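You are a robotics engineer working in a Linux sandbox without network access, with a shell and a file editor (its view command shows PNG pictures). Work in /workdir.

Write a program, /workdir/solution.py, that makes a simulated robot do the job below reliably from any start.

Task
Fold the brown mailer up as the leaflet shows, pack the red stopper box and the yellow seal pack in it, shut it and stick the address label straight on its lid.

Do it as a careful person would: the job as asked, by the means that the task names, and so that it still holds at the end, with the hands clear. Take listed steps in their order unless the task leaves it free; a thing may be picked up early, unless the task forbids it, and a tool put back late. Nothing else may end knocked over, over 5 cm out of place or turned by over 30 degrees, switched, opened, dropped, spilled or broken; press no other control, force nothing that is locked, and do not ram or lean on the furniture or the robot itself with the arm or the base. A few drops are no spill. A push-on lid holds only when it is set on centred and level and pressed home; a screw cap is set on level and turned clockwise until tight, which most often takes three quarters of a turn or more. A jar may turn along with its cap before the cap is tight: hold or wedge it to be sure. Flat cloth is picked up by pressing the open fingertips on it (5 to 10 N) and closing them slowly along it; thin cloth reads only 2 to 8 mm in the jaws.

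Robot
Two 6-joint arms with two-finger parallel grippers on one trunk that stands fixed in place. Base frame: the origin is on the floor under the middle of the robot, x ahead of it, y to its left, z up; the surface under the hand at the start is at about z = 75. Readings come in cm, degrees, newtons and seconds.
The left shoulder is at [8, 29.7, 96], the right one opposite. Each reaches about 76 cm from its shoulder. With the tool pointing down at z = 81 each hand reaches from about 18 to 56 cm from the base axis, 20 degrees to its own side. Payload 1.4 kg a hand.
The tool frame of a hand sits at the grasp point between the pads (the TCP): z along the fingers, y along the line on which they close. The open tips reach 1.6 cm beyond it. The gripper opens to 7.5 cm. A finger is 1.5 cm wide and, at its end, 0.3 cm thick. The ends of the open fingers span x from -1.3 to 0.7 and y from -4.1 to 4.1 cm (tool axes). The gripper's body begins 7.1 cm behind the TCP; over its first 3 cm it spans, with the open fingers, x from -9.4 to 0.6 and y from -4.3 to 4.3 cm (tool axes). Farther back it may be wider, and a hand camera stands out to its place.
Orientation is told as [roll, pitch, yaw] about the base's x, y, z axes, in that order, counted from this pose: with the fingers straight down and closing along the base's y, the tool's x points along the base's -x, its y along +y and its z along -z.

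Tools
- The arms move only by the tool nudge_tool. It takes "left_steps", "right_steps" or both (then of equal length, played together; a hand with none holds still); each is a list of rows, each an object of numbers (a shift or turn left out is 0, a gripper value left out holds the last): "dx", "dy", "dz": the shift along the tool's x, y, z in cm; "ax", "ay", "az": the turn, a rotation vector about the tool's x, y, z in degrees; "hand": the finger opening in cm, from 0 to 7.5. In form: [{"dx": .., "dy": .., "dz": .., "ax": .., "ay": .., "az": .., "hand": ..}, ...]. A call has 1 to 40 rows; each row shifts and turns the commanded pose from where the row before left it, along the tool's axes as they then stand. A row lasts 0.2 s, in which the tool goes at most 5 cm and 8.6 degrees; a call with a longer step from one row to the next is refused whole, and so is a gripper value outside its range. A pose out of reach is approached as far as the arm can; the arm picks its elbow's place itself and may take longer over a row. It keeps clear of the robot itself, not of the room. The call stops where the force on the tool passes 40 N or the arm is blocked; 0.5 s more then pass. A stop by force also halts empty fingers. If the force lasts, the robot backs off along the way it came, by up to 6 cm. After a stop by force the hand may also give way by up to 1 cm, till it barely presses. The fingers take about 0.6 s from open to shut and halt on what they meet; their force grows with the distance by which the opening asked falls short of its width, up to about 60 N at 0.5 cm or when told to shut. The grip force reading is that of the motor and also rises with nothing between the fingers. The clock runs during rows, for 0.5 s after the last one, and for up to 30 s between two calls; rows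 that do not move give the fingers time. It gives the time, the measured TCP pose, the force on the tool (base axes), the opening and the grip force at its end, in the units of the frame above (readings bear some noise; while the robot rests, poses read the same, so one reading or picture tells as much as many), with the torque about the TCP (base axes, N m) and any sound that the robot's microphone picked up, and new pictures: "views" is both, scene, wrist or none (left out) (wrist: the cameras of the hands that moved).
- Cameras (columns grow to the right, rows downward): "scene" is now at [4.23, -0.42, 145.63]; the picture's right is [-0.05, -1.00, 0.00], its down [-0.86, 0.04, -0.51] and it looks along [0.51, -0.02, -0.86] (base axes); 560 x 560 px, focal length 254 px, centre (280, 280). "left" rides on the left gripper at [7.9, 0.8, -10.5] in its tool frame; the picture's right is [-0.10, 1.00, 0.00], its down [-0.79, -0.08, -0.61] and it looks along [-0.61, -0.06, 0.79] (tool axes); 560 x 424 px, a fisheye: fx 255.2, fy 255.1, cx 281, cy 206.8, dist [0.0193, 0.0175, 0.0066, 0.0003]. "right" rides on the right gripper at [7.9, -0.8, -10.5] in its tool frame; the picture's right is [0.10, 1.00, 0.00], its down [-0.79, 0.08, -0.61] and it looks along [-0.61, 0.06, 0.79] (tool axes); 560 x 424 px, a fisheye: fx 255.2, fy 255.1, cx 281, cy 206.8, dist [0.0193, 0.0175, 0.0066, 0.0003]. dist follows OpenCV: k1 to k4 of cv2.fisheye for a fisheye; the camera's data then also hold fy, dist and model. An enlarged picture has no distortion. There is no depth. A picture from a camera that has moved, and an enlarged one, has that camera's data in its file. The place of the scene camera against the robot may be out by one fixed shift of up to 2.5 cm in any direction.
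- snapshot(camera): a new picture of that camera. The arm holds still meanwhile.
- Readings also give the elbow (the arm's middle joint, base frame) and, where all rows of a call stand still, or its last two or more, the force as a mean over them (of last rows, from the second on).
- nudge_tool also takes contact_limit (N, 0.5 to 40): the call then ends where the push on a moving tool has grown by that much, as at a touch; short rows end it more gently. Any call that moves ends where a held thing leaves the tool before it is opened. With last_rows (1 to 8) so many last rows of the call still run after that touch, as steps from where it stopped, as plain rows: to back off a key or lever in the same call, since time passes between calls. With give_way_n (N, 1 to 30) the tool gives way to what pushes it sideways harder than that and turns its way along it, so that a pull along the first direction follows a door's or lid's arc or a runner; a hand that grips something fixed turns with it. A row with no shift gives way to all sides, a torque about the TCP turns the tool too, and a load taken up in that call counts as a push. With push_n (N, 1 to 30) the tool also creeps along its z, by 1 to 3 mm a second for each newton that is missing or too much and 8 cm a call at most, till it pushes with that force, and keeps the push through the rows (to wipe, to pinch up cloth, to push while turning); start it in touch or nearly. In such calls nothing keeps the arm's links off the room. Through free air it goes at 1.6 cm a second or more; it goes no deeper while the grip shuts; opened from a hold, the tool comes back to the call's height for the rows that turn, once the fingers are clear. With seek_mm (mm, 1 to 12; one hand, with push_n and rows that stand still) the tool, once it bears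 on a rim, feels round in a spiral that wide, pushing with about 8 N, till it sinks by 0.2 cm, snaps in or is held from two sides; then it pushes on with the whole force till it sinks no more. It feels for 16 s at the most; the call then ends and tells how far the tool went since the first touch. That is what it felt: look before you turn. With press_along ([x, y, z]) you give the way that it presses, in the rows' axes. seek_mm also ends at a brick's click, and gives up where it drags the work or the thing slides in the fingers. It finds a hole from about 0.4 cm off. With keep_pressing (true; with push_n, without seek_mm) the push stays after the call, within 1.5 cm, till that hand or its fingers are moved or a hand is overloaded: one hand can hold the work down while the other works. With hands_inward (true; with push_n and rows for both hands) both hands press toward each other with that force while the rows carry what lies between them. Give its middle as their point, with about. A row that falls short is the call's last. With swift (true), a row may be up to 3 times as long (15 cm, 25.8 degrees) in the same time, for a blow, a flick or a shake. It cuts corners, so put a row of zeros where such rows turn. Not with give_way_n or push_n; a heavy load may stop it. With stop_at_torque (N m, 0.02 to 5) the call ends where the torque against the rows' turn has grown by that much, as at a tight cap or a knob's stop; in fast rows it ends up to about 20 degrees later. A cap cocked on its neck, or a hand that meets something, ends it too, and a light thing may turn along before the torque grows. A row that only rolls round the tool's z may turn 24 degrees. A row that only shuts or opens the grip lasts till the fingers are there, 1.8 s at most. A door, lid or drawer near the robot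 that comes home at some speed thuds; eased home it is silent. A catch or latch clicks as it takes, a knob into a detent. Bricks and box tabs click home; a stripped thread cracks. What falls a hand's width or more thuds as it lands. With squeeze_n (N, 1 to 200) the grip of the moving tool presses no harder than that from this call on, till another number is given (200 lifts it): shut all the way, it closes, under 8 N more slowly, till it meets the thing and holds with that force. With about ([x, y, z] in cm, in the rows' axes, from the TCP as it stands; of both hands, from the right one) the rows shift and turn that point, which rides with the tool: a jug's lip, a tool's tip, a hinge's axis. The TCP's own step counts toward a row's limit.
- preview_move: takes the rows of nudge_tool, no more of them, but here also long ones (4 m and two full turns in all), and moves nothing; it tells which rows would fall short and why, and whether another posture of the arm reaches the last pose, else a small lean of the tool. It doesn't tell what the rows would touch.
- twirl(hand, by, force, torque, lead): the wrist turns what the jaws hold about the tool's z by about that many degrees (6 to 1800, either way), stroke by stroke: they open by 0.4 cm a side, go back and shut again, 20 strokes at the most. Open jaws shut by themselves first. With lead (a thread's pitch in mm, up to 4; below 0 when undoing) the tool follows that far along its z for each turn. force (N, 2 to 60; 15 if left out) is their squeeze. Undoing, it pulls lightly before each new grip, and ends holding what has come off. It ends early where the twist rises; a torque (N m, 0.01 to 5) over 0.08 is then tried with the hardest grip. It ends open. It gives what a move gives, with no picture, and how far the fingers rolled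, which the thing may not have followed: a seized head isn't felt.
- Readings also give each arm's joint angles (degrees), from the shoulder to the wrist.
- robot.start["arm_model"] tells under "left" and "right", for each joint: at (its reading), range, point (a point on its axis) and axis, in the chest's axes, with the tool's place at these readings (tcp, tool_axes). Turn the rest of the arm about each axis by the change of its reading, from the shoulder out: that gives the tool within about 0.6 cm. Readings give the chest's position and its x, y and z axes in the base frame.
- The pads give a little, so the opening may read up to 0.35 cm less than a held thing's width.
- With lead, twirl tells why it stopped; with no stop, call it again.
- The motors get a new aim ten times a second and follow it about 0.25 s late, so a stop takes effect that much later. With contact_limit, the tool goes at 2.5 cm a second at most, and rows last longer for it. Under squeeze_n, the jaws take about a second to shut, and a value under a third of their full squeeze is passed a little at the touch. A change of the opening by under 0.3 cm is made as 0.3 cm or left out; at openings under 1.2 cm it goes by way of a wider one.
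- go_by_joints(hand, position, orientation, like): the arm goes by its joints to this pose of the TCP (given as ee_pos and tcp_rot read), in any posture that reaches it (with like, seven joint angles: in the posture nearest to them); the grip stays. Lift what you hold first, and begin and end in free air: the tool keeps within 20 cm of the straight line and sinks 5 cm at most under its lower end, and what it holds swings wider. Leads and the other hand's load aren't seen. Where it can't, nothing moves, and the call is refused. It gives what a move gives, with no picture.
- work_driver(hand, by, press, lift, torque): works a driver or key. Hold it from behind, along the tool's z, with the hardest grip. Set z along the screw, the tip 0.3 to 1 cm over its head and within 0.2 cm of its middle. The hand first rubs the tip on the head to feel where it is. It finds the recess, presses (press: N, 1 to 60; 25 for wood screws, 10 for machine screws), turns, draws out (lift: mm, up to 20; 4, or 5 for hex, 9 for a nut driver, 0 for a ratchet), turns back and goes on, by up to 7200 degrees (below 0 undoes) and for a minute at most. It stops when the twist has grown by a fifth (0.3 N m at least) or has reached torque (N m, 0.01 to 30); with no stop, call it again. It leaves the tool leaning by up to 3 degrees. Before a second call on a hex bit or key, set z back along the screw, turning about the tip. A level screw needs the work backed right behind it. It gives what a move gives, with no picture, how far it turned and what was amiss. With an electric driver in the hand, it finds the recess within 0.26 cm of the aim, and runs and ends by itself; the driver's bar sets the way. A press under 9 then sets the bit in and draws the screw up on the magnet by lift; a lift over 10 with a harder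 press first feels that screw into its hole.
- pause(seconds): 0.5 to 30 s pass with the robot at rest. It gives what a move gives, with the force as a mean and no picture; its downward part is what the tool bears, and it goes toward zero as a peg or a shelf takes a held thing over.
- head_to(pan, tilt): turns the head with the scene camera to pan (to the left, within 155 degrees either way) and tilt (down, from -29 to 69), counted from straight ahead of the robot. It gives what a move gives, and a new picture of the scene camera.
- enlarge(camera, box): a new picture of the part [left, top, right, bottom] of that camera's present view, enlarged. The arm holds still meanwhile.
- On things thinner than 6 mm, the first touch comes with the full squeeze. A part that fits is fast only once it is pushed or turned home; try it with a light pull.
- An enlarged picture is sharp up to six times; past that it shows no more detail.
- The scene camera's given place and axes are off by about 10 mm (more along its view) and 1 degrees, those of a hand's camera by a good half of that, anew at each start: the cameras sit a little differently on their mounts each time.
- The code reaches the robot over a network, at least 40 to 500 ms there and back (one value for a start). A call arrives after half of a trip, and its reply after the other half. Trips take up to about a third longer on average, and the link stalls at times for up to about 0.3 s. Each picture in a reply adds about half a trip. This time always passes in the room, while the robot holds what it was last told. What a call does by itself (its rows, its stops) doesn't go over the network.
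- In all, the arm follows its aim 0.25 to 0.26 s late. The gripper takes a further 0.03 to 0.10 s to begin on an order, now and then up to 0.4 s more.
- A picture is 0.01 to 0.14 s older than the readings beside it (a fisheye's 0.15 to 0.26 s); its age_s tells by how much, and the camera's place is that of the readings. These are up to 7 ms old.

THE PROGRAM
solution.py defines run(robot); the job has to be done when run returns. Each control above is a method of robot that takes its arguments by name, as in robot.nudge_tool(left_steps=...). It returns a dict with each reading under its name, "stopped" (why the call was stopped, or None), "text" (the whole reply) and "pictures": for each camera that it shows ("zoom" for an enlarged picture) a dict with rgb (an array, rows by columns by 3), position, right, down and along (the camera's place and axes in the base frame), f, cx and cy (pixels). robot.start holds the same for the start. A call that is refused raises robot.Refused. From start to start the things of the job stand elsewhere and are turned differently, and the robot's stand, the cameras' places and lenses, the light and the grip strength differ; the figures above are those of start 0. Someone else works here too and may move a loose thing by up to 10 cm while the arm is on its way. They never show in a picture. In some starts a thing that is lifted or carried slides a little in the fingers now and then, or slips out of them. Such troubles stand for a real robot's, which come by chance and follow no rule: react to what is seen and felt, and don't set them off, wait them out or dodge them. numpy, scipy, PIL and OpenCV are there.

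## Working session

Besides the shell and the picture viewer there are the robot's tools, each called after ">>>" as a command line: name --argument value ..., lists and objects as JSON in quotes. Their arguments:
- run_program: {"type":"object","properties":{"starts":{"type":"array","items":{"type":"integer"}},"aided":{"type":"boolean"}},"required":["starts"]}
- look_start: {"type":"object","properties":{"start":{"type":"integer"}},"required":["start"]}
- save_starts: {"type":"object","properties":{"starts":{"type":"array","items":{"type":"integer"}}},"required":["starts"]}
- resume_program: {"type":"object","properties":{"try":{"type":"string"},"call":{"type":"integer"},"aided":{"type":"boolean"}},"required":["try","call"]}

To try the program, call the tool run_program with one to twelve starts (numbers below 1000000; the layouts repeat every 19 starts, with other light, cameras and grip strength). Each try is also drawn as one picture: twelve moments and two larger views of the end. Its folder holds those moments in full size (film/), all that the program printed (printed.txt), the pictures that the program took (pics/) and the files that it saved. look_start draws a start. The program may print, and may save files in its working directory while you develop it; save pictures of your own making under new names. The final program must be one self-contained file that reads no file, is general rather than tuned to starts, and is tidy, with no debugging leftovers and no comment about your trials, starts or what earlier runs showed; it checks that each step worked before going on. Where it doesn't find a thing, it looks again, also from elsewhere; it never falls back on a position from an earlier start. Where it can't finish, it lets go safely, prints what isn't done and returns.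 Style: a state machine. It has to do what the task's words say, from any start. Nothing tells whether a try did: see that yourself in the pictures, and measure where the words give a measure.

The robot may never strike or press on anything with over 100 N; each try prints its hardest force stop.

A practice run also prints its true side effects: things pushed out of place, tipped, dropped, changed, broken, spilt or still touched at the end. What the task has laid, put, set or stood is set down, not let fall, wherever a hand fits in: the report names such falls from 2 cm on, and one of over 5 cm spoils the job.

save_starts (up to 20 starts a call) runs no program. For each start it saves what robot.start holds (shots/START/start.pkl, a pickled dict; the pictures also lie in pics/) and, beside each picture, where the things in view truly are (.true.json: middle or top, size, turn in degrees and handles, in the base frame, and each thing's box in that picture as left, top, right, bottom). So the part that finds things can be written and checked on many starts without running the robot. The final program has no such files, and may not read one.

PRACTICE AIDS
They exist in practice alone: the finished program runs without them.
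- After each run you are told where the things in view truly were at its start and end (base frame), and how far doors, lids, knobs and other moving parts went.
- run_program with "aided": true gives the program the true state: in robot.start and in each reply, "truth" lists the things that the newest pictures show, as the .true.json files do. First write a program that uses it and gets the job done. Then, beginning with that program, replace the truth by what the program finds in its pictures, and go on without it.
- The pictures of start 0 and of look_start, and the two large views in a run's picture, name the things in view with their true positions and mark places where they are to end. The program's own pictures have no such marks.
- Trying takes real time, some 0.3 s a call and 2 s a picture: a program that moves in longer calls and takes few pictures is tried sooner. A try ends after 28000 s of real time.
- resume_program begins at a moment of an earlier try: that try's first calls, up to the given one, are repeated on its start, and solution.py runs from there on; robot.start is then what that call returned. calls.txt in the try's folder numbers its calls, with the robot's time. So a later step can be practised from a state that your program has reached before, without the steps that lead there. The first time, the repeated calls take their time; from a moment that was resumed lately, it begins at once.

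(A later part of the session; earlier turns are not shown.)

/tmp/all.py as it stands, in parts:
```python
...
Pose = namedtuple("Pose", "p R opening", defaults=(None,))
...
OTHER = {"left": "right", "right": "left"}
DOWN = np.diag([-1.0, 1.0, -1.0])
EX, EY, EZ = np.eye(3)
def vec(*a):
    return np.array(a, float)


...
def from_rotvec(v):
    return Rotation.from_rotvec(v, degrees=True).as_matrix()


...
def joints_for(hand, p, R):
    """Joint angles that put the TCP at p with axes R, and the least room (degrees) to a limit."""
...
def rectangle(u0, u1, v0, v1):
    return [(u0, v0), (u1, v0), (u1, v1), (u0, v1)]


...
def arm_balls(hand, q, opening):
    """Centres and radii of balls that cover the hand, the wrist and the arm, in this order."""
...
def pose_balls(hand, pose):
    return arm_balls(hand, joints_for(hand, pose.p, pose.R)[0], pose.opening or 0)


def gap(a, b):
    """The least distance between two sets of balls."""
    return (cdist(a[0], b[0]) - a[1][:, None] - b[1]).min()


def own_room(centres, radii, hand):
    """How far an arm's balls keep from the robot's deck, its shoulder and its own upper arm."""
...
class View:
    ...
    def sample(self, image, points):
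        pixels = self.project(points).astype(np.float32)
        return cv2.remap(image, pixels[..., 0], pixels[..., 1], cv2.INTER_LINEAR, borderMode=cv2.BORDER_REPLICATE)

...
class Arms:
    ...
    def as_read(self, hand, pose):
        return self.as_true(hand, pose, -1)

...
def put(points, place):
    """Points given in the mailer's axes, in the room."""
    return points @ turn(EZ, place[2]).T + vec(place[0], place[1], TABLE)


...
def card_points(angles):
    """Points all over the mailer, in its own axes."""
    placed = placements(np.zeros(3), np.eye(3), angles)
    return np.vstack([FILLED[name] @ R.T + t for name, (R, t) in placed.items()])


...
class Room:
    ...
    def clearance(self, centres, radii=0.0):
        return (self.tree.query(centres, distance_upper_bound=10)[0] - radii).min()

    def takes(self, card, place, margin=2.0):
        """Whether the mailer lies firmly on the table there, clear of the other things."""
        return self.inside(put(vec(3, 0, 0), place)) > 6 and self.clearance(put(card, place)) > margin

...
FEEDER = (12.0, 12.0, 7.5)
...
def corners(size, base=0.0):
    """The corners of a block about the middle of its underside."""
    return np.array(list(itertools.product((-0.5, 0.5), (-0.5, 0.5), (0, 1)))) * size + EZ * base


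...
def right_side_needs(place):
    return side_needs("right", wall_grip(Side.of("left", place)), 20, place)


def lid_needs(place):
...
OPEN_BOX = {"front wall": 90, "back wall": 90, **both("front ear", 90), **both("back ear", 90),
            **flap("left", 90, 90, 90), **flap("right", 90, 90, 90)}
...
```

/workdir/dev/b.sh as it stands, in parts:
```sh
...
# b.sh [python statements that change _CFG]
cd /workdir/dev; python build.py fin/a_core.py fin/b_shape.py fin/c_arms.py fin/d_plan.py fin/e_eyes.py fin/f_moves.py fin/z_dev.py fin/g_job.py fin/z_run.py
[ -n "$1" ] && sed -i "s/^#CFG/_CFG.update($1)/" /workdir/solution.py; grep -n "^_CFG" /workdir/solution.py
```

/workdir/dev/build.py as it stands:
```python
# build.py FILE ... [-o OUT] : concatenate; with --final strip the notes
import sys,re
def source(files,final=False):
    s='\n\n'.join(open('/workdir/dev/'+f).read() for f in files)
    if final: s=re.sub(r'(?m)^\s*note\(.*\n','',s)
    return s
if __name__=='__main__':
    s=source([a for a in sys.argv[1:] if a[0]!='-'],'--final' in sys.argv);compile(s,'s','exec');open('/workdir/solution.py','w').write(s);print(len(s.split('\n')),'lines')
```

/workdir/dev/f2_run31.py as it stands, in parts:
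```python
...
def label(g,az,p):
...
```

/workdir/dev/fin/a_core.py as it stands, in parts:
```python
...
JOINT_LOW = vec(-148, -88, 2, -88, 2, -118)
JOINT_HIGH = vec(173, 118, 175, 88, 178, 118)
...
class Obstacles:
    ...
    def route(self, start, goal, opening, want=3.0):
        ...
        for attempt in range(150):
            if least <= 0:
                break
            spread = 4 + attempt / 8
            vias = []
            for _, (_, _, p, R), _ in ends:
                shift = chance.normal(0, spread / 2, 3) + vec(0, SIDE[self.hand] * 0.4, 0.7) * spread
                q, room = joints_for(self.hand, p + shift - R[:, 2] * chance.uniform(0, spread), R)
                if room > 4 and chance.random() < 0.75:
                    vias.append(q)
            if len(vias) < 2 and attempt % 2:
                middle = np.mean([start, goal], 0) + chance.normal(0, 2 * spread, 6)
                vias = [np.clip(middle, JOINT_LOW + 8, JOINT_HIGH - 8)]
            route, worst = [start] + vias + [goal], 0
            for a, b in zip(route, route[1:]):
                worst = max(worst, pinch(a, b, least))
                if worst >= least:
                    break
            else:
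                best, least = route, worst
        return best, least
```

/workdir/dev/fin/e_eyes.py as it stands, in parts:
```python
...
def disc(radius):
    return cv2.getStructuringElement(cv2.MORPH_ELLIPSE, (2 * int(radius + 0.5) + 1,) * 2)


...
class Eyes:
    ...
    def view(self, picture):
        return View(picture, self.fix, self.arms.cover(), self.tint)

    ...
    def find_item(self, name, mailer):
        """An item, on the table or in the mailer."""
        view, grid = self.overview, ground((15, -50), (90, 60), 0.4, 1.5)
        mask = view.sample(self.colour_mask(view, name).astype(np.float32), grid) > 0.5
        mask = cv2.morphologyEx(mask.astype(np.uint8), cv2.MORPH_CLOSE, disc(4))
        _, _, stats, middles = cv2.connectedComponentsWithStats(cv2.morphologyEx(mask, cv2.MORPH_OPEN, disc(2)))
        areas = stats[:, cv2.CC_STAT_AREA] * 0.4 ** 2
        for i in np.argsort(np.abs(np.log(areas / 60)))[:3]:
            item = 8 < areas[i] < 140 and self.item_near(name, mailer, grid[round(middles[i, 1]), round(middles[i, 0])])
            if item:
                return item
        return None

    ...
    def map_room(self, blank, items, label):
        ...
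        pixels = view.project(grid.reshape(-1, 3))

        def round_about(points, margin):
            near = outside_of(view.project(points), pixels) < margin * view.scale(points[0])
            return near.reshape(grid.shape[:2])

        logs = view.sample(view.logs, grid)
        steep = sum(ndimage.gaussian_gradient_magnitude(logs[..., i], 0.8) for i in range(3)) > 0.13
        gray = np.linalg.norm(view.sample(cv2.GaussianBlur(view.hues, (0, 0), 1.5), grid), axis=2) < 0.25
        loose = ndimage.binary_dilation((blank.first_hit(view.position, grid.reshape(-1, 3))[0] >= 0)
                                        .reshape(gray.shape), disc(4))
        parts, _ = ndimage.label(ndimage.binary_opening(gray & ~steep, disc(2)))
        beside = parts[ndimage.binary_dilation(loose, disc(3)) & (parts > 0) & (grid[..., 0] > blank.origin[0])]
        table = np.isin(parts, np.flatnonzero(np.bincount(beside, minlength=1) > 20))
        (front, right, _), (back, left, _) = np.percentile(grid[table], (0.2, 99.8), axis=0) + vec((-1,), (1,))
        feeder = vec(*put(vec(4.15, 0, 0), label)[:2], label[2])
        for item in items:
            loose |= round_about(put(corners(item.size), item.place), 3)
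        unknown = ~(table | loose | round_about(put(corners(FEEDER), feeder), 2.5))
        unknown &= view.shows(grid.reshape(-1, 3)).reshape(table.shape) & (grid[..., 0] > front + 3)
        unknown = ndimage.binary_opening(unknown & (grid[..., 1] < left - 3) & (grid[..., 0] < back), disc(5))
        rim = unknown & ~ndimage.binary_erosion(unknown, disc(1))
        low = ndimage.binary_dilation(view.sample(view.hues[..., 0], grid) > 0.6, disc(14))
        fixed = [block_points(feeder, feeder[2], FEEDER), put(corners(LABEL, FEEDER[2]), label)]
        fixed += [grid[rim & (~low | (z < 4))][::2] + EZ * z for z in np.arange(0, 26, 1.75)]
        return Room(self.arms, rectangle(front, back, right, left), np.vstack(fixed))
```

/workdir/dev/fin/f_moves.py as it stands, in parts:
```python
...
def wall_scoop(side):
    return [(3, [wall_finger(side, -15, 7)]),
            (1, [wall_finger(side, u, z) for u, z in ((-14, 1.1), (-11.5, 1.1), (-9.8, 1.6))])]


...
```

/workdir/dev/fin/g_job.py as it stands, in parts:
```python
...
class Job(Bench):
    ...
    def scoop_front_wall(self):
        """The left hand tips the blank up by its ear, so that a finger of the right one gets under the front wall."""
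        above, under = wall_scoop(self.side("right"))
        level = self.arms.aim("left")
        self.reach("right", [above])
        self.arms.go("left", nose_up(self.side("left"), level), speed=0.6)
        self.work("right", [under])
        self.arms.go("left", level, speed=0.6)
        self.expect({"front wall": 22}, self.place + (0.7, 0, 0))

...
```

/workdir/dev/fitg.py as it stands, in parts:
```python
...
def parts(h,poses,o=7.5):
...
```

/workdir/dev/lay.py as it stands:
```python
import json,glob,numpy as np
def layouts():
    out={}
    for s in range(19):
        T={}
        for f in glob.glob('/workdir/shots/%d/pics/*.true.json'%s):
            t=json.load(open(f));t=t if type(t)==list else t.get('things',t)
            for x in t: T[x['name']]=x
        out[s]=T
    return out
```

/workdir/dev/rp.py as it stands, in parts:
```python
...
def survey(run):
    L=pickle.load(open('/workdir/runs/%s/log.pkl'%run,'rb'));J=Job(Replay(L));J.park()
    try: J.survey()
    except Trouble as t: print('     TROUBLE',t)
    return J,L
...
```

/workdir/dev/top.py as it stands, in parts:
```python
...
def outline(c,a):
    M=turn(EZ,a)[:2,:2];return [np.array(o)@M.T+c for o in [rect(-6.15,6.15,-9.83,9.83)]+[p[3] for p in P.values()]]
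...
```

```bash
cd /workdir/dev; cat > /tmp/d1.py <<'EOF'
import sys;sys.argv=sys.argv[:1]
exec(open('/workdir/dev/rp.py').read().split("if __name__")[0])
SHOW=()
J,L=survey('039_start8');R=J.room;print(J.stations,R.outline)
def why(needs):
    for n,(hand,poses,other) in enumerate(needs):
        ch=[(hand,p) for p in poses]+[(OTHER[hand],p) for p in other]
        js=[joints_for(h,*J.arms.as_read(h,p)[:2]) for h,p in ch];i=int(np.argmin([r for q,r in js]))
        print(n,hand,'joint %.1f'%js[i][1],'@',i,np.round(js[i][0]),'body %.1f'%min(own_room(*arm_balls(h,q,p.opening or 0),h) for (h,p),(q,r) in zip(ch,js)),'fixed %.1f'%min(R.clearance(*pose_balls(h,p)) for h,p in ch),
          'arms %.1f'%min(gap(pose_balls(hand,p),pose_balls(OTHER[hand],other[-1])) for p in poses) if other else '')
for pl in ((43,7,0),(44,6,0),(43,3,0),(42,8,0)):
    pl=vec(*pl);print(pl,R.takes(card_points(OPEN_BOX)[::3],pl,1.5));why(lid_needs(pl));print(' right side');why(right_side_needs(pl))
EOF
python /tmp/d1.py
```

```text
     TROUBLE found no room to work on the mailer
{'front wall': array([41.,  3.,  0.]), 'front ears': array([39.,  4.,  0.]), 'lid': array([44.,  6.,  0.]), 'left side': array([42.,  4.,  0.])} [[ 26.  -70.5]
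 [ 88.5 -70.5]
 [ 88.5  44. ]
 [ 26.   44. ]]
[43.  7.  0.] True
0 left joint 20.4 @ 9 [ 35.   7. 155. -37. 122.  23.] body 5.5 fixed inf 
1 right joint 20.8 @ 0 [ 24.  37.  59.  67.  72. -44.] body 6.3 fixed 2.8 
2 right joint 24.7 @ 5 [45. 35. 69. 63. 77. 45.] body 6.1 fixed inf arms 4.1
3 left joint 46.8 @ 0 [  4.   2. 128.  20.  90.   6.] body 10.8 fixed inf 
4 right joint 5.0 @ 8 [ 45.  11. 146. -37.  94. 113.] body 8.1 fixed 2.8 arms 2.4
 right side
0 right joint 41.1 @ 3 [ 10.  22. 134. -12.  77.  22.] body 9.9 fixed -3.3 arms 32.0
1 right joint 39.5 @ 0 [  9.  20. 136. -18.  61.  32.] body 8.0 fixed -2.7 arms 6.1
[44.  6.  0.] True
0 left joint 20.9 @ 0 [  5.  29.  71.  67.  63. -60.] body 6.5 fixed inf 
1 right joint 19.0 @ 0 [ 22.  39.  56.  69.  72. -46.] body 7.3 fixed 2.4 
2 right joint 24.1 @ 5 [43. 35. 69. 64. 77. 44.] body 7.0 fixed inf arms 4.1
3 left joint 49.4 @ 0 [  6.   5. 126.  20.  90.   7.] body 11.6 fixed inf 
4 right joint 6.4 @ 8 [ 42.  11. 146. -37.  92. 112.] body 8.6 fixed 1.7 arms 2.4
 right side
0 right joint 44.1 @ 3 [ 12.  24. 131. -11.  77.  23.] body 10.9 fixed -2.3 arms 32.0
1 right joint 41.9 @ 0 [  7.  21. 133. -16.  60.  31.] body 8.9 fixed -2.7 arms 6.1
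[43.  3.  0.] True
0 left joint 23.7 @ 0 [  9.  27.  74.  64.  64. -55.] body 5.7 fixed inf 
1 right joint 21.1 @ 0 [ 19.  33.  64.  67.  71. -49.] body 6.2 fixed -0.5 
2 right joint 27.3 @ 5 [41. 29. 79. 61. 77. 41.] body 6.1 fixed 4.9 arms 4.2
3 left joint 48.6 @ 0 [ 12.   4. 126.  21.  93.  12.] body 10.9 fixed inf 
4 right joint 8.0 @ 8 [ 38.   6. 152. -38.  88. 110.] body 7.9 fixed 0.1 arms 2.4
 right side
0 right joint 43.6 @ 3 [ 17.  24. 131. -11.  81.  27.] body 9.9 fixed -2.8 arms 32.0
1 right joint 39.5 @ 1 [  6.  17. 135. -15.  57.  32.] body 7.9 fixed -2.7 arms 6.2
[42.  8.  0.] True
0 left joint 17.3 @ 9 [ 35.   4. 158. -37. 121.  22.] body 4.5 fixed inf 
1 right joint 22.5 @ 0 [ 26.  35.  62.  65.  73. -42.] body 5.4 fixed 3.3 
2 right joint 25.3 @ 5 [47. 35. 69. 63. 78. 47.] body 5.2 fixed inf arms 4.0
3 left joint 44.4 @ 0 [  2.   0. 131.  20.  89.   4.] body 10.0 fixed inf 
4 right joint 3.7 @ 8 [ 47.  11. 146. -37.  97. 114.] body 7.6 fixed 3.9 arms 2.4
 right side
0 right joint 38.2 @ 3 [  9.  20. 137. -12.  76.  20.] body 8.8 fixed -3.3 arms 32.0
1 right joint 37.2 @ 0 [ 11.  19. 138. -20.  63.  34.] body 7.1 fixed -2.5 arms 6.1
```

```bash
cd /workdir/dev; cat >> /tmp/d1.py <<'EOF'
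def draw(J):
    room=J.room;V=J.eyes.overview;X,Y=np.meshgrid(np.arange(100,10,-.2),np.arange(62,-75,-.2),indexing='ij');im=V.sample(V.picture['rgb'],np.stack([X,Y,X*0+75],-1));px=lambda p:(int((62-p[1])/.2),int((100-p[0])/.2))
    cv2.rectangle(im,px(room.outline[0]),px(room.outline[2]),(0,255,0))
    for p in room.fixed[np.argsort(room.fixed[:,2])]: cv2.circle(im,px(p),1,(0,0,255) if p[2]<80 else (255,255,0) if p[2]<83 else (255,0,255),-1)
    cv2.imwrite('/tmp/a.png',im[...,::-1])
draw(J)
EOF
rm -f /tmp/a.png; python /tmp/d1.py >/dev/null
```

```text
(no output)
```

View /tmp/a.png

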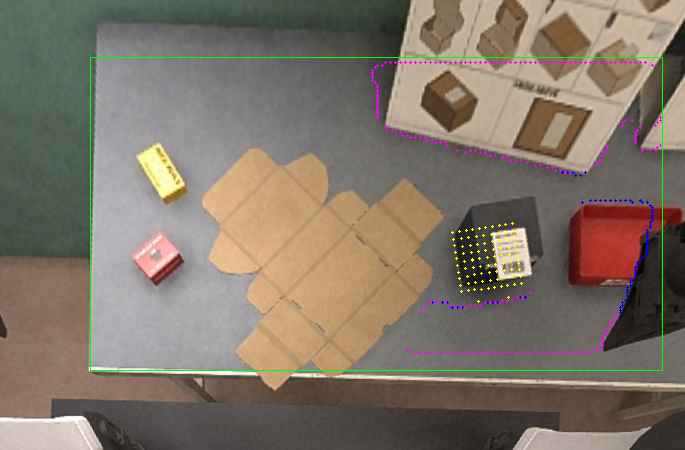

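```bash
cd /workdir/dev; python - <<'EOF'
p='fin/e_eyes.py';s=open(p).read()
old=s[s.index("        beside = parts[ndimage"):s.index("        for item in items:\n            loose")]
new='''        feeder = vec(*put(vec(4.15, 0, 0), label)[:2], label[2])
        beside = ndimage.binary_dilation(loose, disc(3))

        def parts_at(seeds):
            return np.isin(parts, np.flatnonzero(np.bincount(parts[seeds & (parts > 0)], minlength=1) > 20))

        table = parts_at(beside & (grid[..., 0] > blank.origin[0]))
        (front, right, _), (back, left, _) = np.percentile(grid[table], (0.2, 99.8), axis=0) + vec((-1,), (1,))
        beside |= round_about(put(corners(FEEDER), feeder), 5) & (grid[..., 0] < feeder[0])
        table |= parts_at(beside & (grid[..., 0] > front + 2))
        right = min(right, grid[table][:, 1].min())
'''
s=s.replace(old,new);open(p,'w').write(s)
EOF
rm -f /tmp/a.png; python rm.py '038*' '039*' '032_start{190,194,195,200,203,208}' 032_start190 032_start194 032_start195 032_start200 032_start203 032_start208 -s | cut -c1-120
```

```text
16 [ 0.1 -0.2  0.9] ([-0.1, -0.2, 0.3], 1.8) ([-0.0, -0.3, -1.5], 2.8) [-0.0, 0.5, 0.1] [ 30. -70.  88.  44.] 2.3s
1 [0.5 1.3 0.2] ([0.5, 0.1, 0.2], 1.8) ([0.2, -0.2, -0.5], 2.8) [-0.3, 0.5, -0.1] [ 26. -71.  88.  54.] 3.1s
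11 [ 1.8 -0.4  0.4] ([0.8, -0.2, 0.1], 1.8) ([0.8, -0.2, 2.6], 2.8) [-0.6, 1.2, -1.7] [ 25. -71.  88.  48.] 2.5s
12 [-1.   0.9 -0.4] ([0.5, 0.2, -0.8], 1.8) ([-0.1, -0.2, 1.0], 2.8) [0.3, 0.1, 0.3] [ 20. -71.  88.  34.] 2.9s
14 [ 0.8 -2.8  0.6] ([-0.0, -0.2, 0.6], 1.8) ([-0.2, -0.5, -0.2], 2.8) [0.3, 0.4, -0.1] [ 20. -71.  88.  43.] 2.5s
15 [-0.4  0.3 -0.2] ([0.5, 0.5, -2.0], 1.8) ([0.4, 0.3, -1.2], 2.8) [-0.2, 0.6, -0.7] [ 16. -70.  88.  66.] 3.4s
17 [ 0.7  0.6 -0.1] None ([0.2, -0.3, -1.0], 2.8) [-0.2, 0.4, 0.1] [ 30. -71.  88.  39.] 2.8s
2 [1.3 0.3 0.5] ([0.2, -0.3, -0.7], 1.8) ([0.3, -0.2, -3.9], 2.8) [-0.1, 0.7, -0.6] [ 17. -70.  88.  66.] 1.7s
3 [-1.4 -1.8 -0.7] ([0.3, -0.1, -0.5], 1.8) ([-0.0, -0.2, -6.3], 2.8) [-0.1, 0.4, 0.5] [ 20. -71.  88.  44.] 1.7s
6 [-1.1 -1.  -1.6] ([-0.4, -0.0, 1.8], 1.8) ([0.3, -0.3, -1.3], 2.8) [-0.1, 0.7, 0.7] [ 16. -71.  88.  66.] 1.9s
7 [ 0.1  0.5 -0.1] ([0.2, -0.1, -0.1], 1.8) ([0.2, -0.0, 0.1], 2.8) [-0.1, 0.4, -0.4] [ 16. -71.  84.  39.] 2.2s
8 [ 0.7  0.8 -1.6] ([0.7, 0.2, 1.7], 1.8) ([0.4, 0.1, 3.8], 2.8) [-0.3, 0.6, -0.8] [ 26. -70.  88.  44.] 2.1s
9 [ 1.6  0.2 -0.8] ([0.3, -0.5, 0.0], 1.8) ([0.5, -0.3, -1.7], 2.8) [-0.4, 0.7, -0.2] [ 26. -71.  88.  38.] 1.4s
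0 [ 0.  -1.3 -0.5] ([0.2, 0.3, -2.3], 1.8) ([0.1, 0.2, 0.4], 2.8) [0.0, 0.8, -0.3] [ 20. -70.  88.  50.] 2.3s
4 [-1.7 -2.7  0.6] ([0.2, -0.5, -1.2], 1.8) ([0.3, -0.5, 0.5], 2.8) [-0.0, 0.1, -0.7] [ 25. -71.  88.  53.] 2.2s
5 [-0.6 -0.3 -0.9] ([-0.1, -0.3, 0.0], 1.8) ([-0.3, -0.1, -2.5], 2.8) [0.5, 0.5, 1.0] [ 17. -70.  88.  66.] 2.6s
10 [ 1.5  1.5 -0.3] ([0.2, -0.2, 0.4], 1.8) ([0.0, -0.3, -0.7], 2.8) [-0.3, 0.5, 0.1] [ 20. -71.  88.  34.] 2.5s
13 [-1.5  0.3 -0.4] ([0.1, -0.2, -0.3], 1.8) ([-0.0, -0.1, -0.9], 2.8) [-0.2, 0.3, -0.0] [ 17. -71.  88.  66.] 2.4s
18 [-0.6 -0.8 -0.2] ([0.2, -0.4, -2.3], 1.8) ([0.1, -0.3, -4.0], 2.8) [-0.2, 0.5, -1.1] [ 17. -70.  88.  66.] 2.3s
```

View /tmp/a.png

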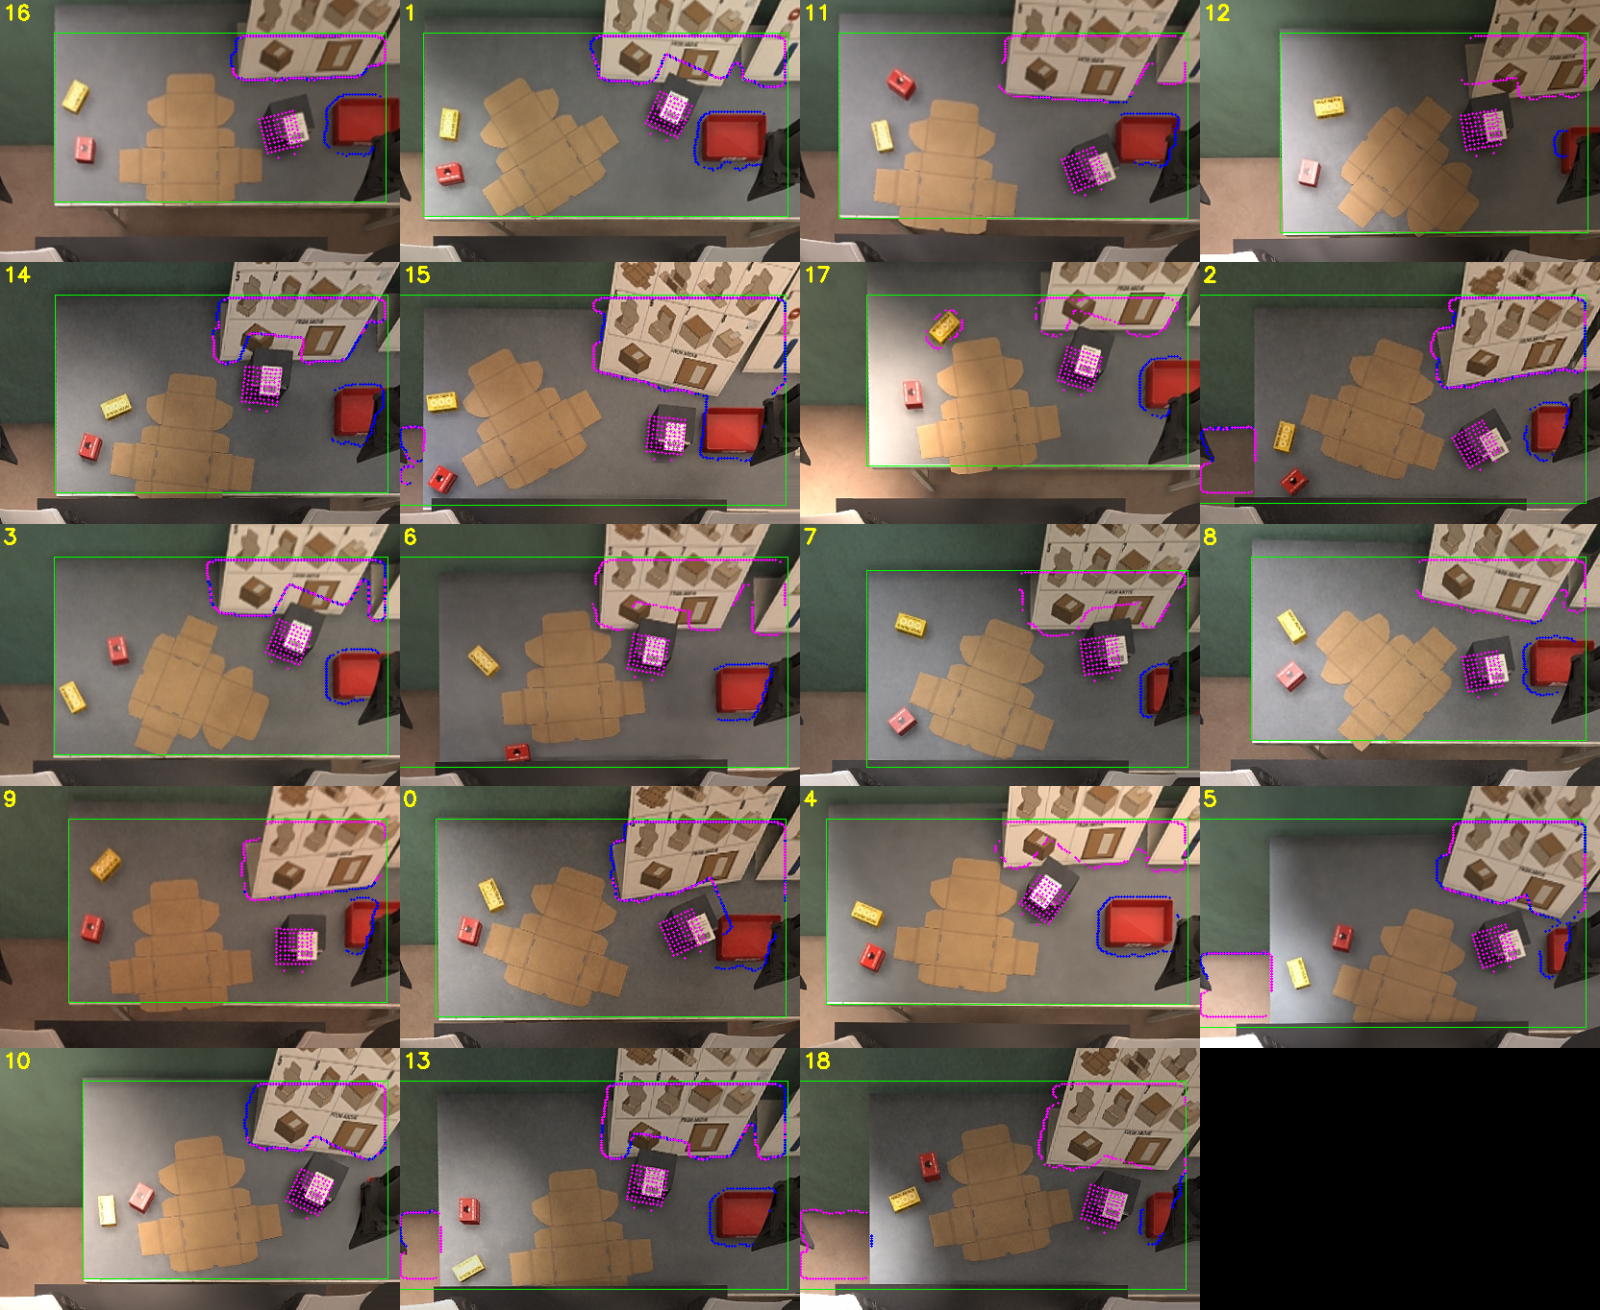

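```bash
cd /workdir/dev; python - <<'EOF'
p='fin/e_eyes.py';s=open(p).read()
s=s.replace("""        gray = np.linalg.norm(view.sample(cv2.GaussianBlur(view.hues, (0, 0), 1.5), grid), axis=2) < 0.25
""","""        red, yellow = np.moveaxis(view.sample(cv2.GaussianBlur(view.hues, (0, 0), 1.5), grid), 2, 0)
        gray = (np.abs(red + yellow) < 0.33) & (np.abs(red - yellow) < 0.11)
""")
s=s.replace("""        rim = unknown & ~ndimage.binary_erosion(unknown, disc(1))
        low = ndimage.binary_dilation(view.sample(view.hues[..., 0], grid) > 0.6, disc(14))
""","""        rim = unknown & ~ndimage.binary_erosion(unknown, disc(1)) & (np.indices(unknown.shape).sum(0) % 2 == 0)
        low = ndimage.binary_dilation(red > 0.6, disc(14))
""")
s=s.replace("grid[rim & (~low | (z < 4))][::2] + EZ","grid[rim & (~low | (z < 4))] + EZ")
s=s.replace("np.argsort(np.abs(np.log(areas / 60)))[:3]","np.argsort(np.abs(np.log(areas / 60)))[:5]")
open(p,'w').write(s)
EOF
rm -f /tmp/a.png; python rm.py '038*' '039*' 032_start190 032_start194 032_start195 032_start200 032_start203 032_start208 -s | awk '{print $1, $(NF-4),$(NF-3),$(NF-2),$(NF-1)}' | tr '\n' ';'; python -c "
import cv2;i=cv2.imread('/tmp/a.png');cv2.imwrite('/tmp/a.png',cv2.resize(i,None,fx=.8,fy=.8,interpolation=cv2.INTER_AREA))"
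```

```text
16 30. -70. 88. 44.];1 26. -71. 88. 54.];11 25. -71. 88. 48.];12 20. -71. 88. 34.];14 20. -71. 88. 43.];15 16. -71. 84. 54.];17 30. -71. 88. 39.];2 16. -71. 84. 44.];3 20. -71. 88. 44.];6 16. -71. 84. 49.];7 16. -71. 84. 39.];8 26. -70. 88. 44.];9 26. -71. 88. 38.];0 20. -70. 88. 50.];4 25. -71. 88. 53.];5 16. -71. 84. 38.];10 20. -71. 88. 34.];13 16. -71. 84. 49.];18 16. -71. 85. 39.];
```

View /tmp/a.png

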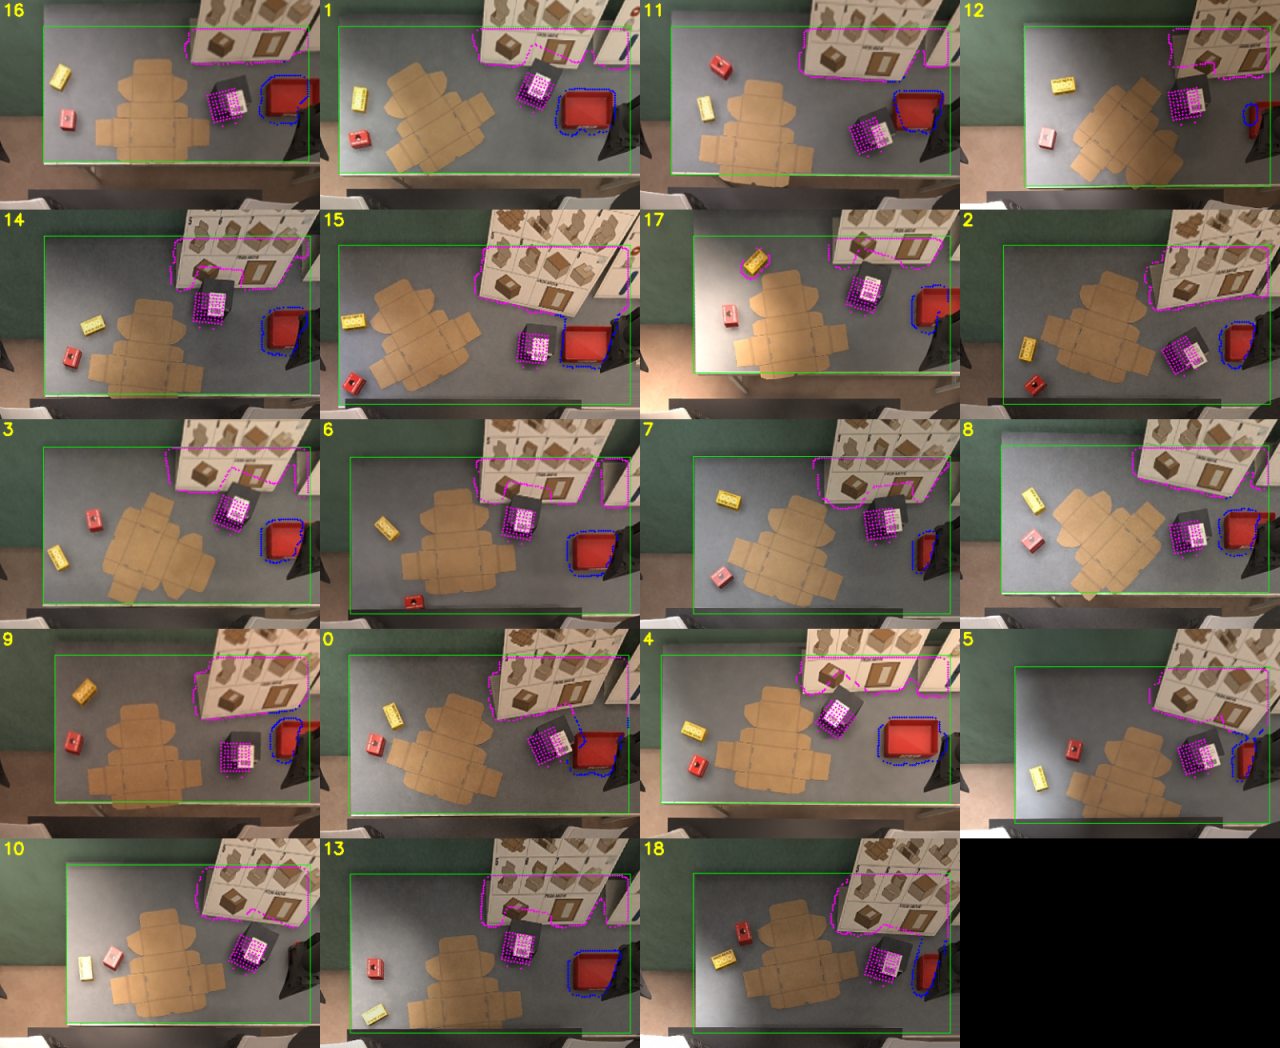

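```bash
cd /workdir/dev; python rp.py 039_start{17,8,15} | grep -E 'stations|TROUBLE'; (nohup python ideal.py > /tmp/ideal.txt 2>&1 &) ; grep -v sight ../runs/039_start12/log.txt | cut -c1-250 | awk '$1>24' | head -40
```

```text
     stations [43.0,2.0,0.0] [36.0,0.0,0.0] [43.0,7.0,0.0] [39.0,0.0,0.0] [43.0,7.0,0.0]
     stations [43.0,2.0,0.0] [37.0,0.0,0.0] [44.0,6.0,0.0] [40.0,0.0,0.0] [44.0,8.0,0.0]
     stations [40.0,8.0,10.0] [36.0,3.0,5.0] [43.0,7.0,5.0] [36.0,3.0,5.0] [43.0,14.0,10.0]
25 item red stopper box [39.4,23.8,-12.6] 2.80 0.96
25 stations [41.0,4.0,0.0] [37.0,2.0,0.0] [43.0,6.0,0.0] [39.0,3.0,0.0] [44.0,10.0,5.0]
25 == fold_back_ears 1 t 51.00
26    . l t54 tip [22.1,39.8,99.3] F [0.6,0.3,1.2] o 0.00
27    . r t55 tip [21.8,-39.8,98.3] F [-1.0,0.1,-0.8] o 0.00
28   look 0.65 [43.5,-5.0,-129.3] left back ear 3 right back ear -1
28 shove (('front', -1), ('wing', 1)) [30.3,3.8,-125.7]
29 item yellow seal pack [61.5,16.8,-81.1] 1.80 1.01
29 aside yellow seal pack ('left', Grasp(lean=38, back=0, askew=0, roll=0, end=0)) [61.5,16.8,-81.1] [61.0,26.0,-4.2]
30    . l t64 tip [61.8,17.1,81.2] F [7.1,-0.5,0.3] o 7.49
31    . l t65 tip [61.3,16.8,80.1] F [-5.8,-0.1,-0.2] o 7.49
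32    . l t66 tip [61.9,16.6,81.8] F [4.1,-0.1,-0.5] o 7.49
33    . l t67 tip [61.2,16.7,80.1] F [2.3,0.5,0.5] o 7.49
34    . l t68 tip [61.6,16.6,76.8] F [-1.0,0.1,-0.4] o 7.49
35    . l t69 tip [61.6,16.6,76.4] F [0.9,0.1,0.6] o 7.49
36    . l t71 tip [61.6,16.7,76.3] F [5.9,-0.4,0.1] o 5.04
37    . l t73 tip [61.7,16.7,82.4] F [-2.1,0.0,0.0] o 5.04
37 route left 3 0
38    . l t77 tip [60.8,26.1,82.0] F [-2.2,0.7,-0.3] o 5.04
39    . l t78 tip [61.1,25.9,82.0] F [-1.5,0.5,-0.3] o 5.04
40    . l t79 tip [61.3,25.8,77.4] F [0.1,-0.7,1.4] o 5.04
41    . l t80 tip [61.1,25.9,76.6] F [1.0,0.4,0.8] o 5.04
42    . l t81 tip [61.2,25.9,76.6] F [0.9,0.0,0.7] o 7.24
43    . l t82 tip [60.9,25.8,81.3] F [3.0,-0.3,-1.8] o 7.24
44    . l t86 tip [22.1,40.0,99.0] F [1.4,0.8,0.9] o 0.00
45   T yellow [61.0,26.0,75.9] -4.0 0
45 item red stopper box [39.4,23.8,-12.4] 2.80 0.97
45 aside red stopper box ('left', Grasp(lean=30, back=0, askew=0, roll=0, end=0)) [39.4,23.8,-12.4] None
46    . l t90 tip [36.0,12.0,80.6] F [-2.9,1.3,0.3] o 0.00
46 route right 3 0
47   !! right hand out of reach, approached as far as the arm can row 16 (row 16: the arm can't take that pose from this posture; short by 2.1 cm and 3.0 degrees)
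47    . r t94 tip [57.0,-25.0,113.7] F [1.4,0.4,0.0] o 0.00
47 TROUBLE a pose was out of reach
48    . r t95 tip [57.2,-25.0,114.1] F [1.3,0.0,1.2] o 0.00
49    . r t96 tip [57.2,-25.0,114.0] F [0.4,0.4,0.2] o 0.00
50   !! right hand out of reach, approached as far as the arm can row 4 (row 4: the arm can't take that pose from this posture; short by 0.8 cm and 0.0 degrees)
50    . r t98 tip [55.4,-24.2,115.7] F [-1.7,-1.3,-1.0] o 0.00
51    . l t98 tip [35.9,11.9,80.7] F [-1.2,1.1,0.5] o 0.00
52    . l t99 tip [35.9,11.9,80.7] F [0.0,0.3,-1.0] o 0.00
53    . l t102 tip [36.0,12.2,89.3] F [-0.1,0.1,-1.2] o 0.00
```

```bash
cd /workdir/dev; cat > /tmp/d2.py <<'EOF'
import sys;sys.argv=sys.argv[:1]
exec(open('/workdir/dev/rp.py').read().split("if __name__")[0])
L=pickle.load(open('/workdir/runs/039_start12/log.pkl','rb'))
n,k,r=L[46];p0=L[45][2]
pose=Pose(vec(22,-40,100),DOWN)
for i,w in enumerate(k['right_steps']):
    pose=Pose(pose.p+pose.R@vec(w['dx'],w['dy'],w['dz']),pose.R@from_rotvec(vec(w['ax'],w['ay'],w['az'])));q,room=joints_for('right',pose.p,pose.R)
    if i<20: print(i+1,np.round(pose.p),np.round(q),round(room,1))
print(r['right_joint angles'],r['right_ee_pos'])
print(L[49][2]['right_joint angles'])
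st=pickle.load(open('/workdir/shots/12/start.pkl','rb'));print([(j['range']) for j in st['arm_model']['right']['joints']] if 'joints' in st['arm_model']['right'] else st['arm_model']['right'])
EOF
python /tmp/d2.py
```

```text
1 [ 24. -41. 101.] [-23.  -7. 103.  80.  93. -24.] 7.7
2 [ 27. -41. 102.] [-20.  -4.  98.  80.  96. -22.] 8.2
3 [ 30. -42. 104.] [-17.  -0.  92.  79.  99. -20.] 8.8
4 [ 32. -42. 105.] [-15.   3.  87.  79. 102. -18.] 9.3
5 [ 35. -42. 106.] [-12.   6.  81.  78. 105. -16.] 9.9
6 [ 38. -41. 107.] [ -9.   9.  76.  78. 108. -14.] 10.4
7 [ 40. -40. 108.] [ -6.  12.  70.  77. 111. -12.] 10.9
8 [ 43. -39. 109.] [ -3.  15.  65.  77. 114. -10.] 11.5
9 [ 45. -38. 110.] [  0.  19.  59.  76. 117.  -8.] 12.0
10 [ 47. -36. 111.] [  3.  22.  53.  75. 119.  -6.] 12.5
11 [ 49. -35. 112.] [  6.  26.  47.  75. 122.  -4.] 13.0
12 [ 51. -33. 113.] [  9.  29.  41.  75. 125.  -2.] 13.4
13 [ 53. -31. 114.] [ 12.  33.  35.  74. 128.  -0.] 8.5
14 [ 54. -29. 115.] [ 15.  37.  27.  75. 131.   1.] 3.5
15 [ 56. -26. 116.] [ 18.  44.  14.  78. 134.   3.] -0.3
16 [ 57. -24. 117.] [ 20.  45.  14.  74. 136.   5.] -3.0
17 [ 57. -21. 117.] [ 23.  45.  14.  70. 139.   7.] -4.5
18 [ 58. -19. 118.] [ 26.  46.  14.  67. 142.   8.] -4.9
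19 [ 58. -16. 119.] [ 29.  47.  14.  63. 145.  10.] -4.0
20 [ 59. -16. 116.] [ 28.  48.  14.  65. 141.  10.] -5.4
[19.1, 43.9, 0.0, 16.9, 76.7, 132.1, 4.2] [55.88, -24.22, 114.6]
[20.9, 41.0, 0.0, 17.3, 78.3, 133.4, 5.8]
{'at': [29.43, 12.97, 0.0, 93.77, 74.26, 89.83, 29.18], 'range': [[-148.0, 173.0], [-88.0, 118.0], [0.0, 0.0], [2.0, 175.0], [-88.0, 88.0], [2.0, 178.0], [-118.0, 118.0]], 'point': [[6.0, -30.0, -4.09], [7.74, -29.02, 0.0], [7.74, -29.02, 0.0], [12.9, -26.1, 25.73], [34.84, -13.73, 24.41], [38.17, -11.85, 16.94], [34.67, -13.81, 13.48]], 'axis': [[0.0, 0.0, 1.0], [-0.4913, 0.871, 0.0], [0.0, 0.0, 0.0], [-0.4913, 0.871, 0.0], [-0.4913, 0.871, 0.0], [-0.8708, -0.4913, 0.0176], [-0.0168, -0.006, -0.9998]], 'slides': [False, False, False, False, False, False, False], 'tcp': [30.05, -13.91, 0.46], 'tool_axes': [[-0.9999, -0.0042, 0.0168], [-0.0043, 1.0, -0.006], [-0.0168, -0.006, -0.9998]]}
```

```bash
cd /workdir/dev; grep -n "def front_wall" -A42 f2.py | cut -c1-190; cat rep.py | head -80
```

```text
68:def front_wall(g,h):
69-    k=OTHER[h];V=2;t=P_['out'];L=45;f=fr(g,h);keep=g.cmd[k]+(None,);o=7.5;R=(90,0,L,t)
70-    go(g,h,g.jpath(h,*f.way((-15,V,7),R,o,-1)))
71-    go(g,k,[about(keep,f.p(13,0,0),turn(g.box[1]@EY,12))],speed=.6,spin=3);see(g);f=fr(g,h)
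72-    go(g,h,[f.way((-14.5,V,1.1),R,o,-1),f.way((-12,V,1.1),R,o,-1),f.way((-10.3,V,1.6),R,o,-1)],speed=1)
73-    go(g,k,[keep],speed=.6,spin=3);unpinch(g,k,3,8);see(g)
74-    press(g,k,2.5,2.5,(25,20,8),F=20);see(g);f=fr(g,h)
75-    W=[];r=5.5;F=MY*19/r
76-    for a in range(30,136,15):
77-        u,z=arc(r,a,.3+1.2*max(0,1-a/75));fu,fz=arc(0,a,-F)
78-        W.append(f.way((-6.15-u,V,z+.12),R,o,-1,F=(-fu,0,fz)))
79-    go(g,h,W,speed=1);see(g)
80-    for N in P_['NN']:
81-        u,z=arc(6,160,.3);fu,fz=arc(0,160,-N);go(g,h,[f.way((-6.15-u,V,z+.12),R,o,-1,F=(-fu,0,fz))],speed=.6);see(g)
82-    if P_['hold']: g.call('pause',seconds=P_['hold']);see(g)
83-    go(g,h,[f.way((u,V,z),R,o,-1) for u,z in ((-1.5,3),(-5,5.5),(-8,8))]+[f.way((-8,V+8,13),(90,t,10),o,-1)],speed=1.5)
84-    see(g)
85-def ear_pose(f,e,o,r=3.7,z=3.8,du=0):
86-    P=f.way((-6.15+du,9.48+r,z),(-90,0,0),o);return about(P,f.p(-6.15,9.48,0),turn(EZ,-f.s*e))
87-def front_ear(g,h):
88-    f=fr(g,h);E=P_['E'][h=='right']
89-    go(g,h,g.jpath(h,*ear_pose(f,10,7.5,2.7,10,-1.8))+[ear_pose(f,10,7.5,2.7,3.8,-1.8)])
90-    go(g,h,[ear_pose(f,10,o,r,3.8,du) for o,r,du in ((6,2.8,-1.4),(4.5,3,-1),(3,3.3,-.5),(1.5,3.6,0),(0,3.7,0),(0,3.7,0))],speed=1,squeeze_n=200);see(g)
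91-    go(g,h,[ear_pose(f,e,0) for e in np.linspace(10,E,11)],speed=1);see(g)
92-    if P_['ehold']: g.call('pause',seconds=P_['ehold']);see(g)
93-    go(g,h,[ear_pose(f,e,0) for e in np.linspace(E,90,5)]+[ear_pose(f,90,3),ear_pose(f,90,3,z=9)],speed=1.5);see(g)
94-def turn_ear(g,h,grip,angles,F=6,slide=0,drag=0):
95-    f=fr(g,h);p,R,a0=grip;c=f.p(6.15,9.48,.12);W=[]
96-    for a,s in zip(angles,np.broadcast_to(slide,len(angles))):
97-        T=turn(g.box[1]@-EY,a-a0);M=MY*19*min(1,a/14);d=f.d(s,0,0)
98-        W.append(pushing(h,c+d+T@(p-c),T@R,-F*EZ+f.d(drag,0,0),c+d+f.d(-M/F,0,0))+(None,))
99-    go(g,h,W,speed=.8,spin=4)
100-def back_wall(g,h):
101-    k=OTHER[h];b=P_['b0']
102-    away(g,h);G=g.pose(k)+(0,);turn_ear(g,k,G,[0,15,38]);see(g)
103-    G=grip_ear(g,h,angle(g,'back wall'),b);turn_ear(g,h,G,[G[2]]);unpinch(g,k,3,0)
104-    f=fr(g,k);p,R=g.cmd[k];go(g,k,[(p-R[:,2]*7,R,3),(p-R[:,2]*7+f.d(-3,10,3),f.R(0,10,20),3)]);see(g)
105-    aim=P_['aim'];S=P_['sx']-g.box[0][0];turn_ear(g,h,G,np.linspace(G[2],aim,5),slide=np.linspace(0,S,5),F=P_['bF'],drag=P_['drag']);box=g.box;see(g)
106-    for i in range(3):
107-        a=angle(g,'back wall')
108-        if abs(a-P_['aim'])<1.5: break
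109-        aim+=P_['aim']-a;now=g.box;g.box=box;turn_ear(g,h,G,[aim],slide=S);see(g)
110-def side(g,h):
"""The whole job in the replica, looks replaced by the truth. rep.py LAYOUT [from-state-number] [-u stopstate]"""
import sys,os;sys.path.insert(0,'/workdir/dev');ARGS=sys.argv[1:];sys.argv=['x']
import sim,ideal
from ideal import *
K=int(ARGS[0]);OUT='/tmp/rep%d'%K;os.makedirs(OUT,exist_ok=True)
T=LAY[K];m=T['brown mailer'];S=sim.Sim(c=m['centre'][:2],yaw=m['yaw']+90,mu=.5,mut=.5);r0=S.reply;S.width=None;S.t=0;S.clicks=0
def reply():
    r=r0()
    for h in SIDE:
        r[h+'_joint angles']=[0]*7
        if S.width and S.width[0]==h: r[h+'_opening']=S.width[1]
    n=int(S.d.eq_active[:2].sum())
    r['heard']='click' if n>S.clicks else None;S.clicks=n
    return r
S.reply=reply;S.start=reply();S.worst=lambda *a:0
class Halt(Exception): pass
def note(*a):
    if a[0]=='==':
        print('       touched:',S.touched());J.n+=1
        pickle.dump((S.state(),a[1],{k:v for k,v in J.__dict__.items() if k in('stations','zone','moved','latched','lab','stuck')},J.shape and (J.shape.origin,J.shape.M,J.shape.angles),{n:tuple(i) for n,i in J.items.items()},{h:tuple(p) for h,p in J.arms.told.items()}),open('%s/%d.pkl'%(OUT,J.n),'wb'))
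        if '-u' in ARGS and a[1]==ARGS[ARGS.index('-u')+1]: raise Halt
        a=a+('#%d'%J.n,)
    print('  ',fmt(a),flush=True)
    if a[0]=='TROUBLE':
        J.bad+=1
        if J.bad>(0 if '-1' in ARGS else 2): raise Halt
ideal.note=note
class Rep(Mock):
    def look(s,ranges=()):
        t={x['name'].replace('brown mailer','').strip():x for x in S.reply()['truth']};ranges=dict(ranges)
        s.expect({n:t[n]['now'] for n in ranges},vec(*t['']['centre'][:2],wrap(t['']['yaw']+90)));S.shot()
        print('     look',fmt([s.place]),'tilt',t['']['tilt'],' '.join('%s %.0f'%(n.replace('left ','L').replace('right ','R').replace('front ','f').replace('back ','b').replace(' wall',''),x['now']) for n,x in t.items() if n and (abs(x['now']-s.angle(n))>8 or n in ranges)),flush=True)
    seat_tabs=Job.seat_tabs;tuck_in=Job.tuck_in
    def sight(s,h): return 1
J=Rep(S);J.T=T;J.k=K;J.n=0;J.bad=0
if len(ARGS)>1 and ARGS[1].isdigit():
    J.survey();st,name,d,sh,items,told=pickle.load(open('%s/%s.pkl'%(OUT,ARGS[1]),'rb'));S.restore(st);S.clicks=int(S.d.eq_active[:2].sum());J.__dict__.update(d);J.shape=Shape(*sh);J.items={n:Item(*i) for n,i in items.items()};J.arms.told={h:Pose(*p) for h,p in told.items()};J.arms.now.update(S.reply());J.n=int(ARGS[1])-2
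    def survey(): return getattr(J,name)
    J.survey=survey;OUT0=OUT;OUT='/tmp/repx';os.makedirs(OUT,exist_ok=True)
    if '-s' in ARGS: OUT=OUT0;J.n+=0
if '-w' in ARGS: S.view=eval('dict(%s)'%ARGS[ARGS.index('-w')+1])
if '-f' in ARGS: S.film=int(ARGS[ARGS.index('-f')+1])
try: J.run()
except Halt: pass
print('touched',S.touched());pickle.dump(S.frames,open('/tmp/frames%d.pkl'%K,'wb'))
```

```bash
cd /workdir/dev; python - <<'EOF'
p='fin/f_moves.py';s=open(p).read()
s=s.replace("((-14, 1.1), (-11.5, 1.1), (-9.8, 1.6))","((-13.4, 1.1), (-10.8, 1.1), (-8.9, 1.6))")
open(p,'w').write(s)
p='fin/g_job.py';s=open(p).read()
s=s.replace("self.place + (0.7, 0, 0))","self.place + (1, 0, 0))")
open(p,'w').write(s)
p='fin/a_core.py';s=open(p).read()
s=s.replace("vias = [np.clip(middle, JOINT_LOW + 8, JOINT_HIGH - 8)]","vias = [np.clip(middle, JOINT_LOW + (8, 8, 40, 8, 8, 8), JOINT_HIGH - 8)]")
s=s.replace("if room > 4 and chance.random() < 0.75:","if room > 6 and chance.random() < 0.75:")
open(p,'w').write(s)
EOF
ls /tmp/rep4; timeout 560 python rep.py 4 6 -s 2>&1 | cut -c1-200 | tail -70
```

```text
1.pkl
2.pkl
3.pkl
4.pkl
5.pkl
6.pkl
7.pkl
8.pkl
   stations [43.0,2.0,0.0] [34.0,0.0,0.0] [44.0,5.0,0.0] [35.0,1.0,0.0] [44.0,5.0,0.0]
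     plan 3.7s
       touched: 
   == survey 1 t 107.7 #5
       touched: 
   == raise_front_wall 1 t 107.7 #6
     look [34.1,2.2,0.0] tilt 0 fwall -0
     look [34.1,2.2,0.0] tilt 0 
     look [43.0,2.1,0.0] tilt 0 
     look [45.7,2.1,1.0] tilt 0 fwall 7
Trouble in raise_front_wall: the finger did not get under the front wall
   TROUBLE the finger did not get under the front wall
       touched: left fingera|left_back_ear 19, left fingerb|left_back_ear 18, front_wall|right fingerb 2, front_wall|right fingera 3, blank|left fingera 20, right fingera|table 1
   == raise_front_wall 2 t 154.5 #7
     look [45.7,2.1,1.0] tilt 0 fwall -0
     look [45.7,2.1,1.0] tilt 0 
     look [43.2,2.2,0.0] tilt 0 
     look [45.7,2.1,1.0] tilt 0 fwall 8
Trouble in raise_front_wall: the finger did not get under the front wall
   TROUBLE the finger did not get under the front wall
       touched: left fingera|left_back_ear 9, left fingerb|left_back_ear 9, front_wall|right fingerb 2, front_wall|right fingera 4, blank|left fingera 20, right fingera|table 1
   == raise_front_wall 3 t 200.9 #8
     look [45.7,2.1,1.0] tilt 0 fwall -0
     look [45.7,2.1,1.0] tilt 0 
     look [43.2,2.2,0.0] tilt 0 
     look [45.8,2.1,1.0] tilt 0 fwall 8
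Trouble in raise_front_wall: the finger did not get under the front wall
   TROUBLE the finger did not get under the front wall
touched left fingera|left_back_ear 9, left fingerb|left_back_ear 9, front_wall|right fingerb 2, front_wall|right fingera 3, blank|left fingera 20
```

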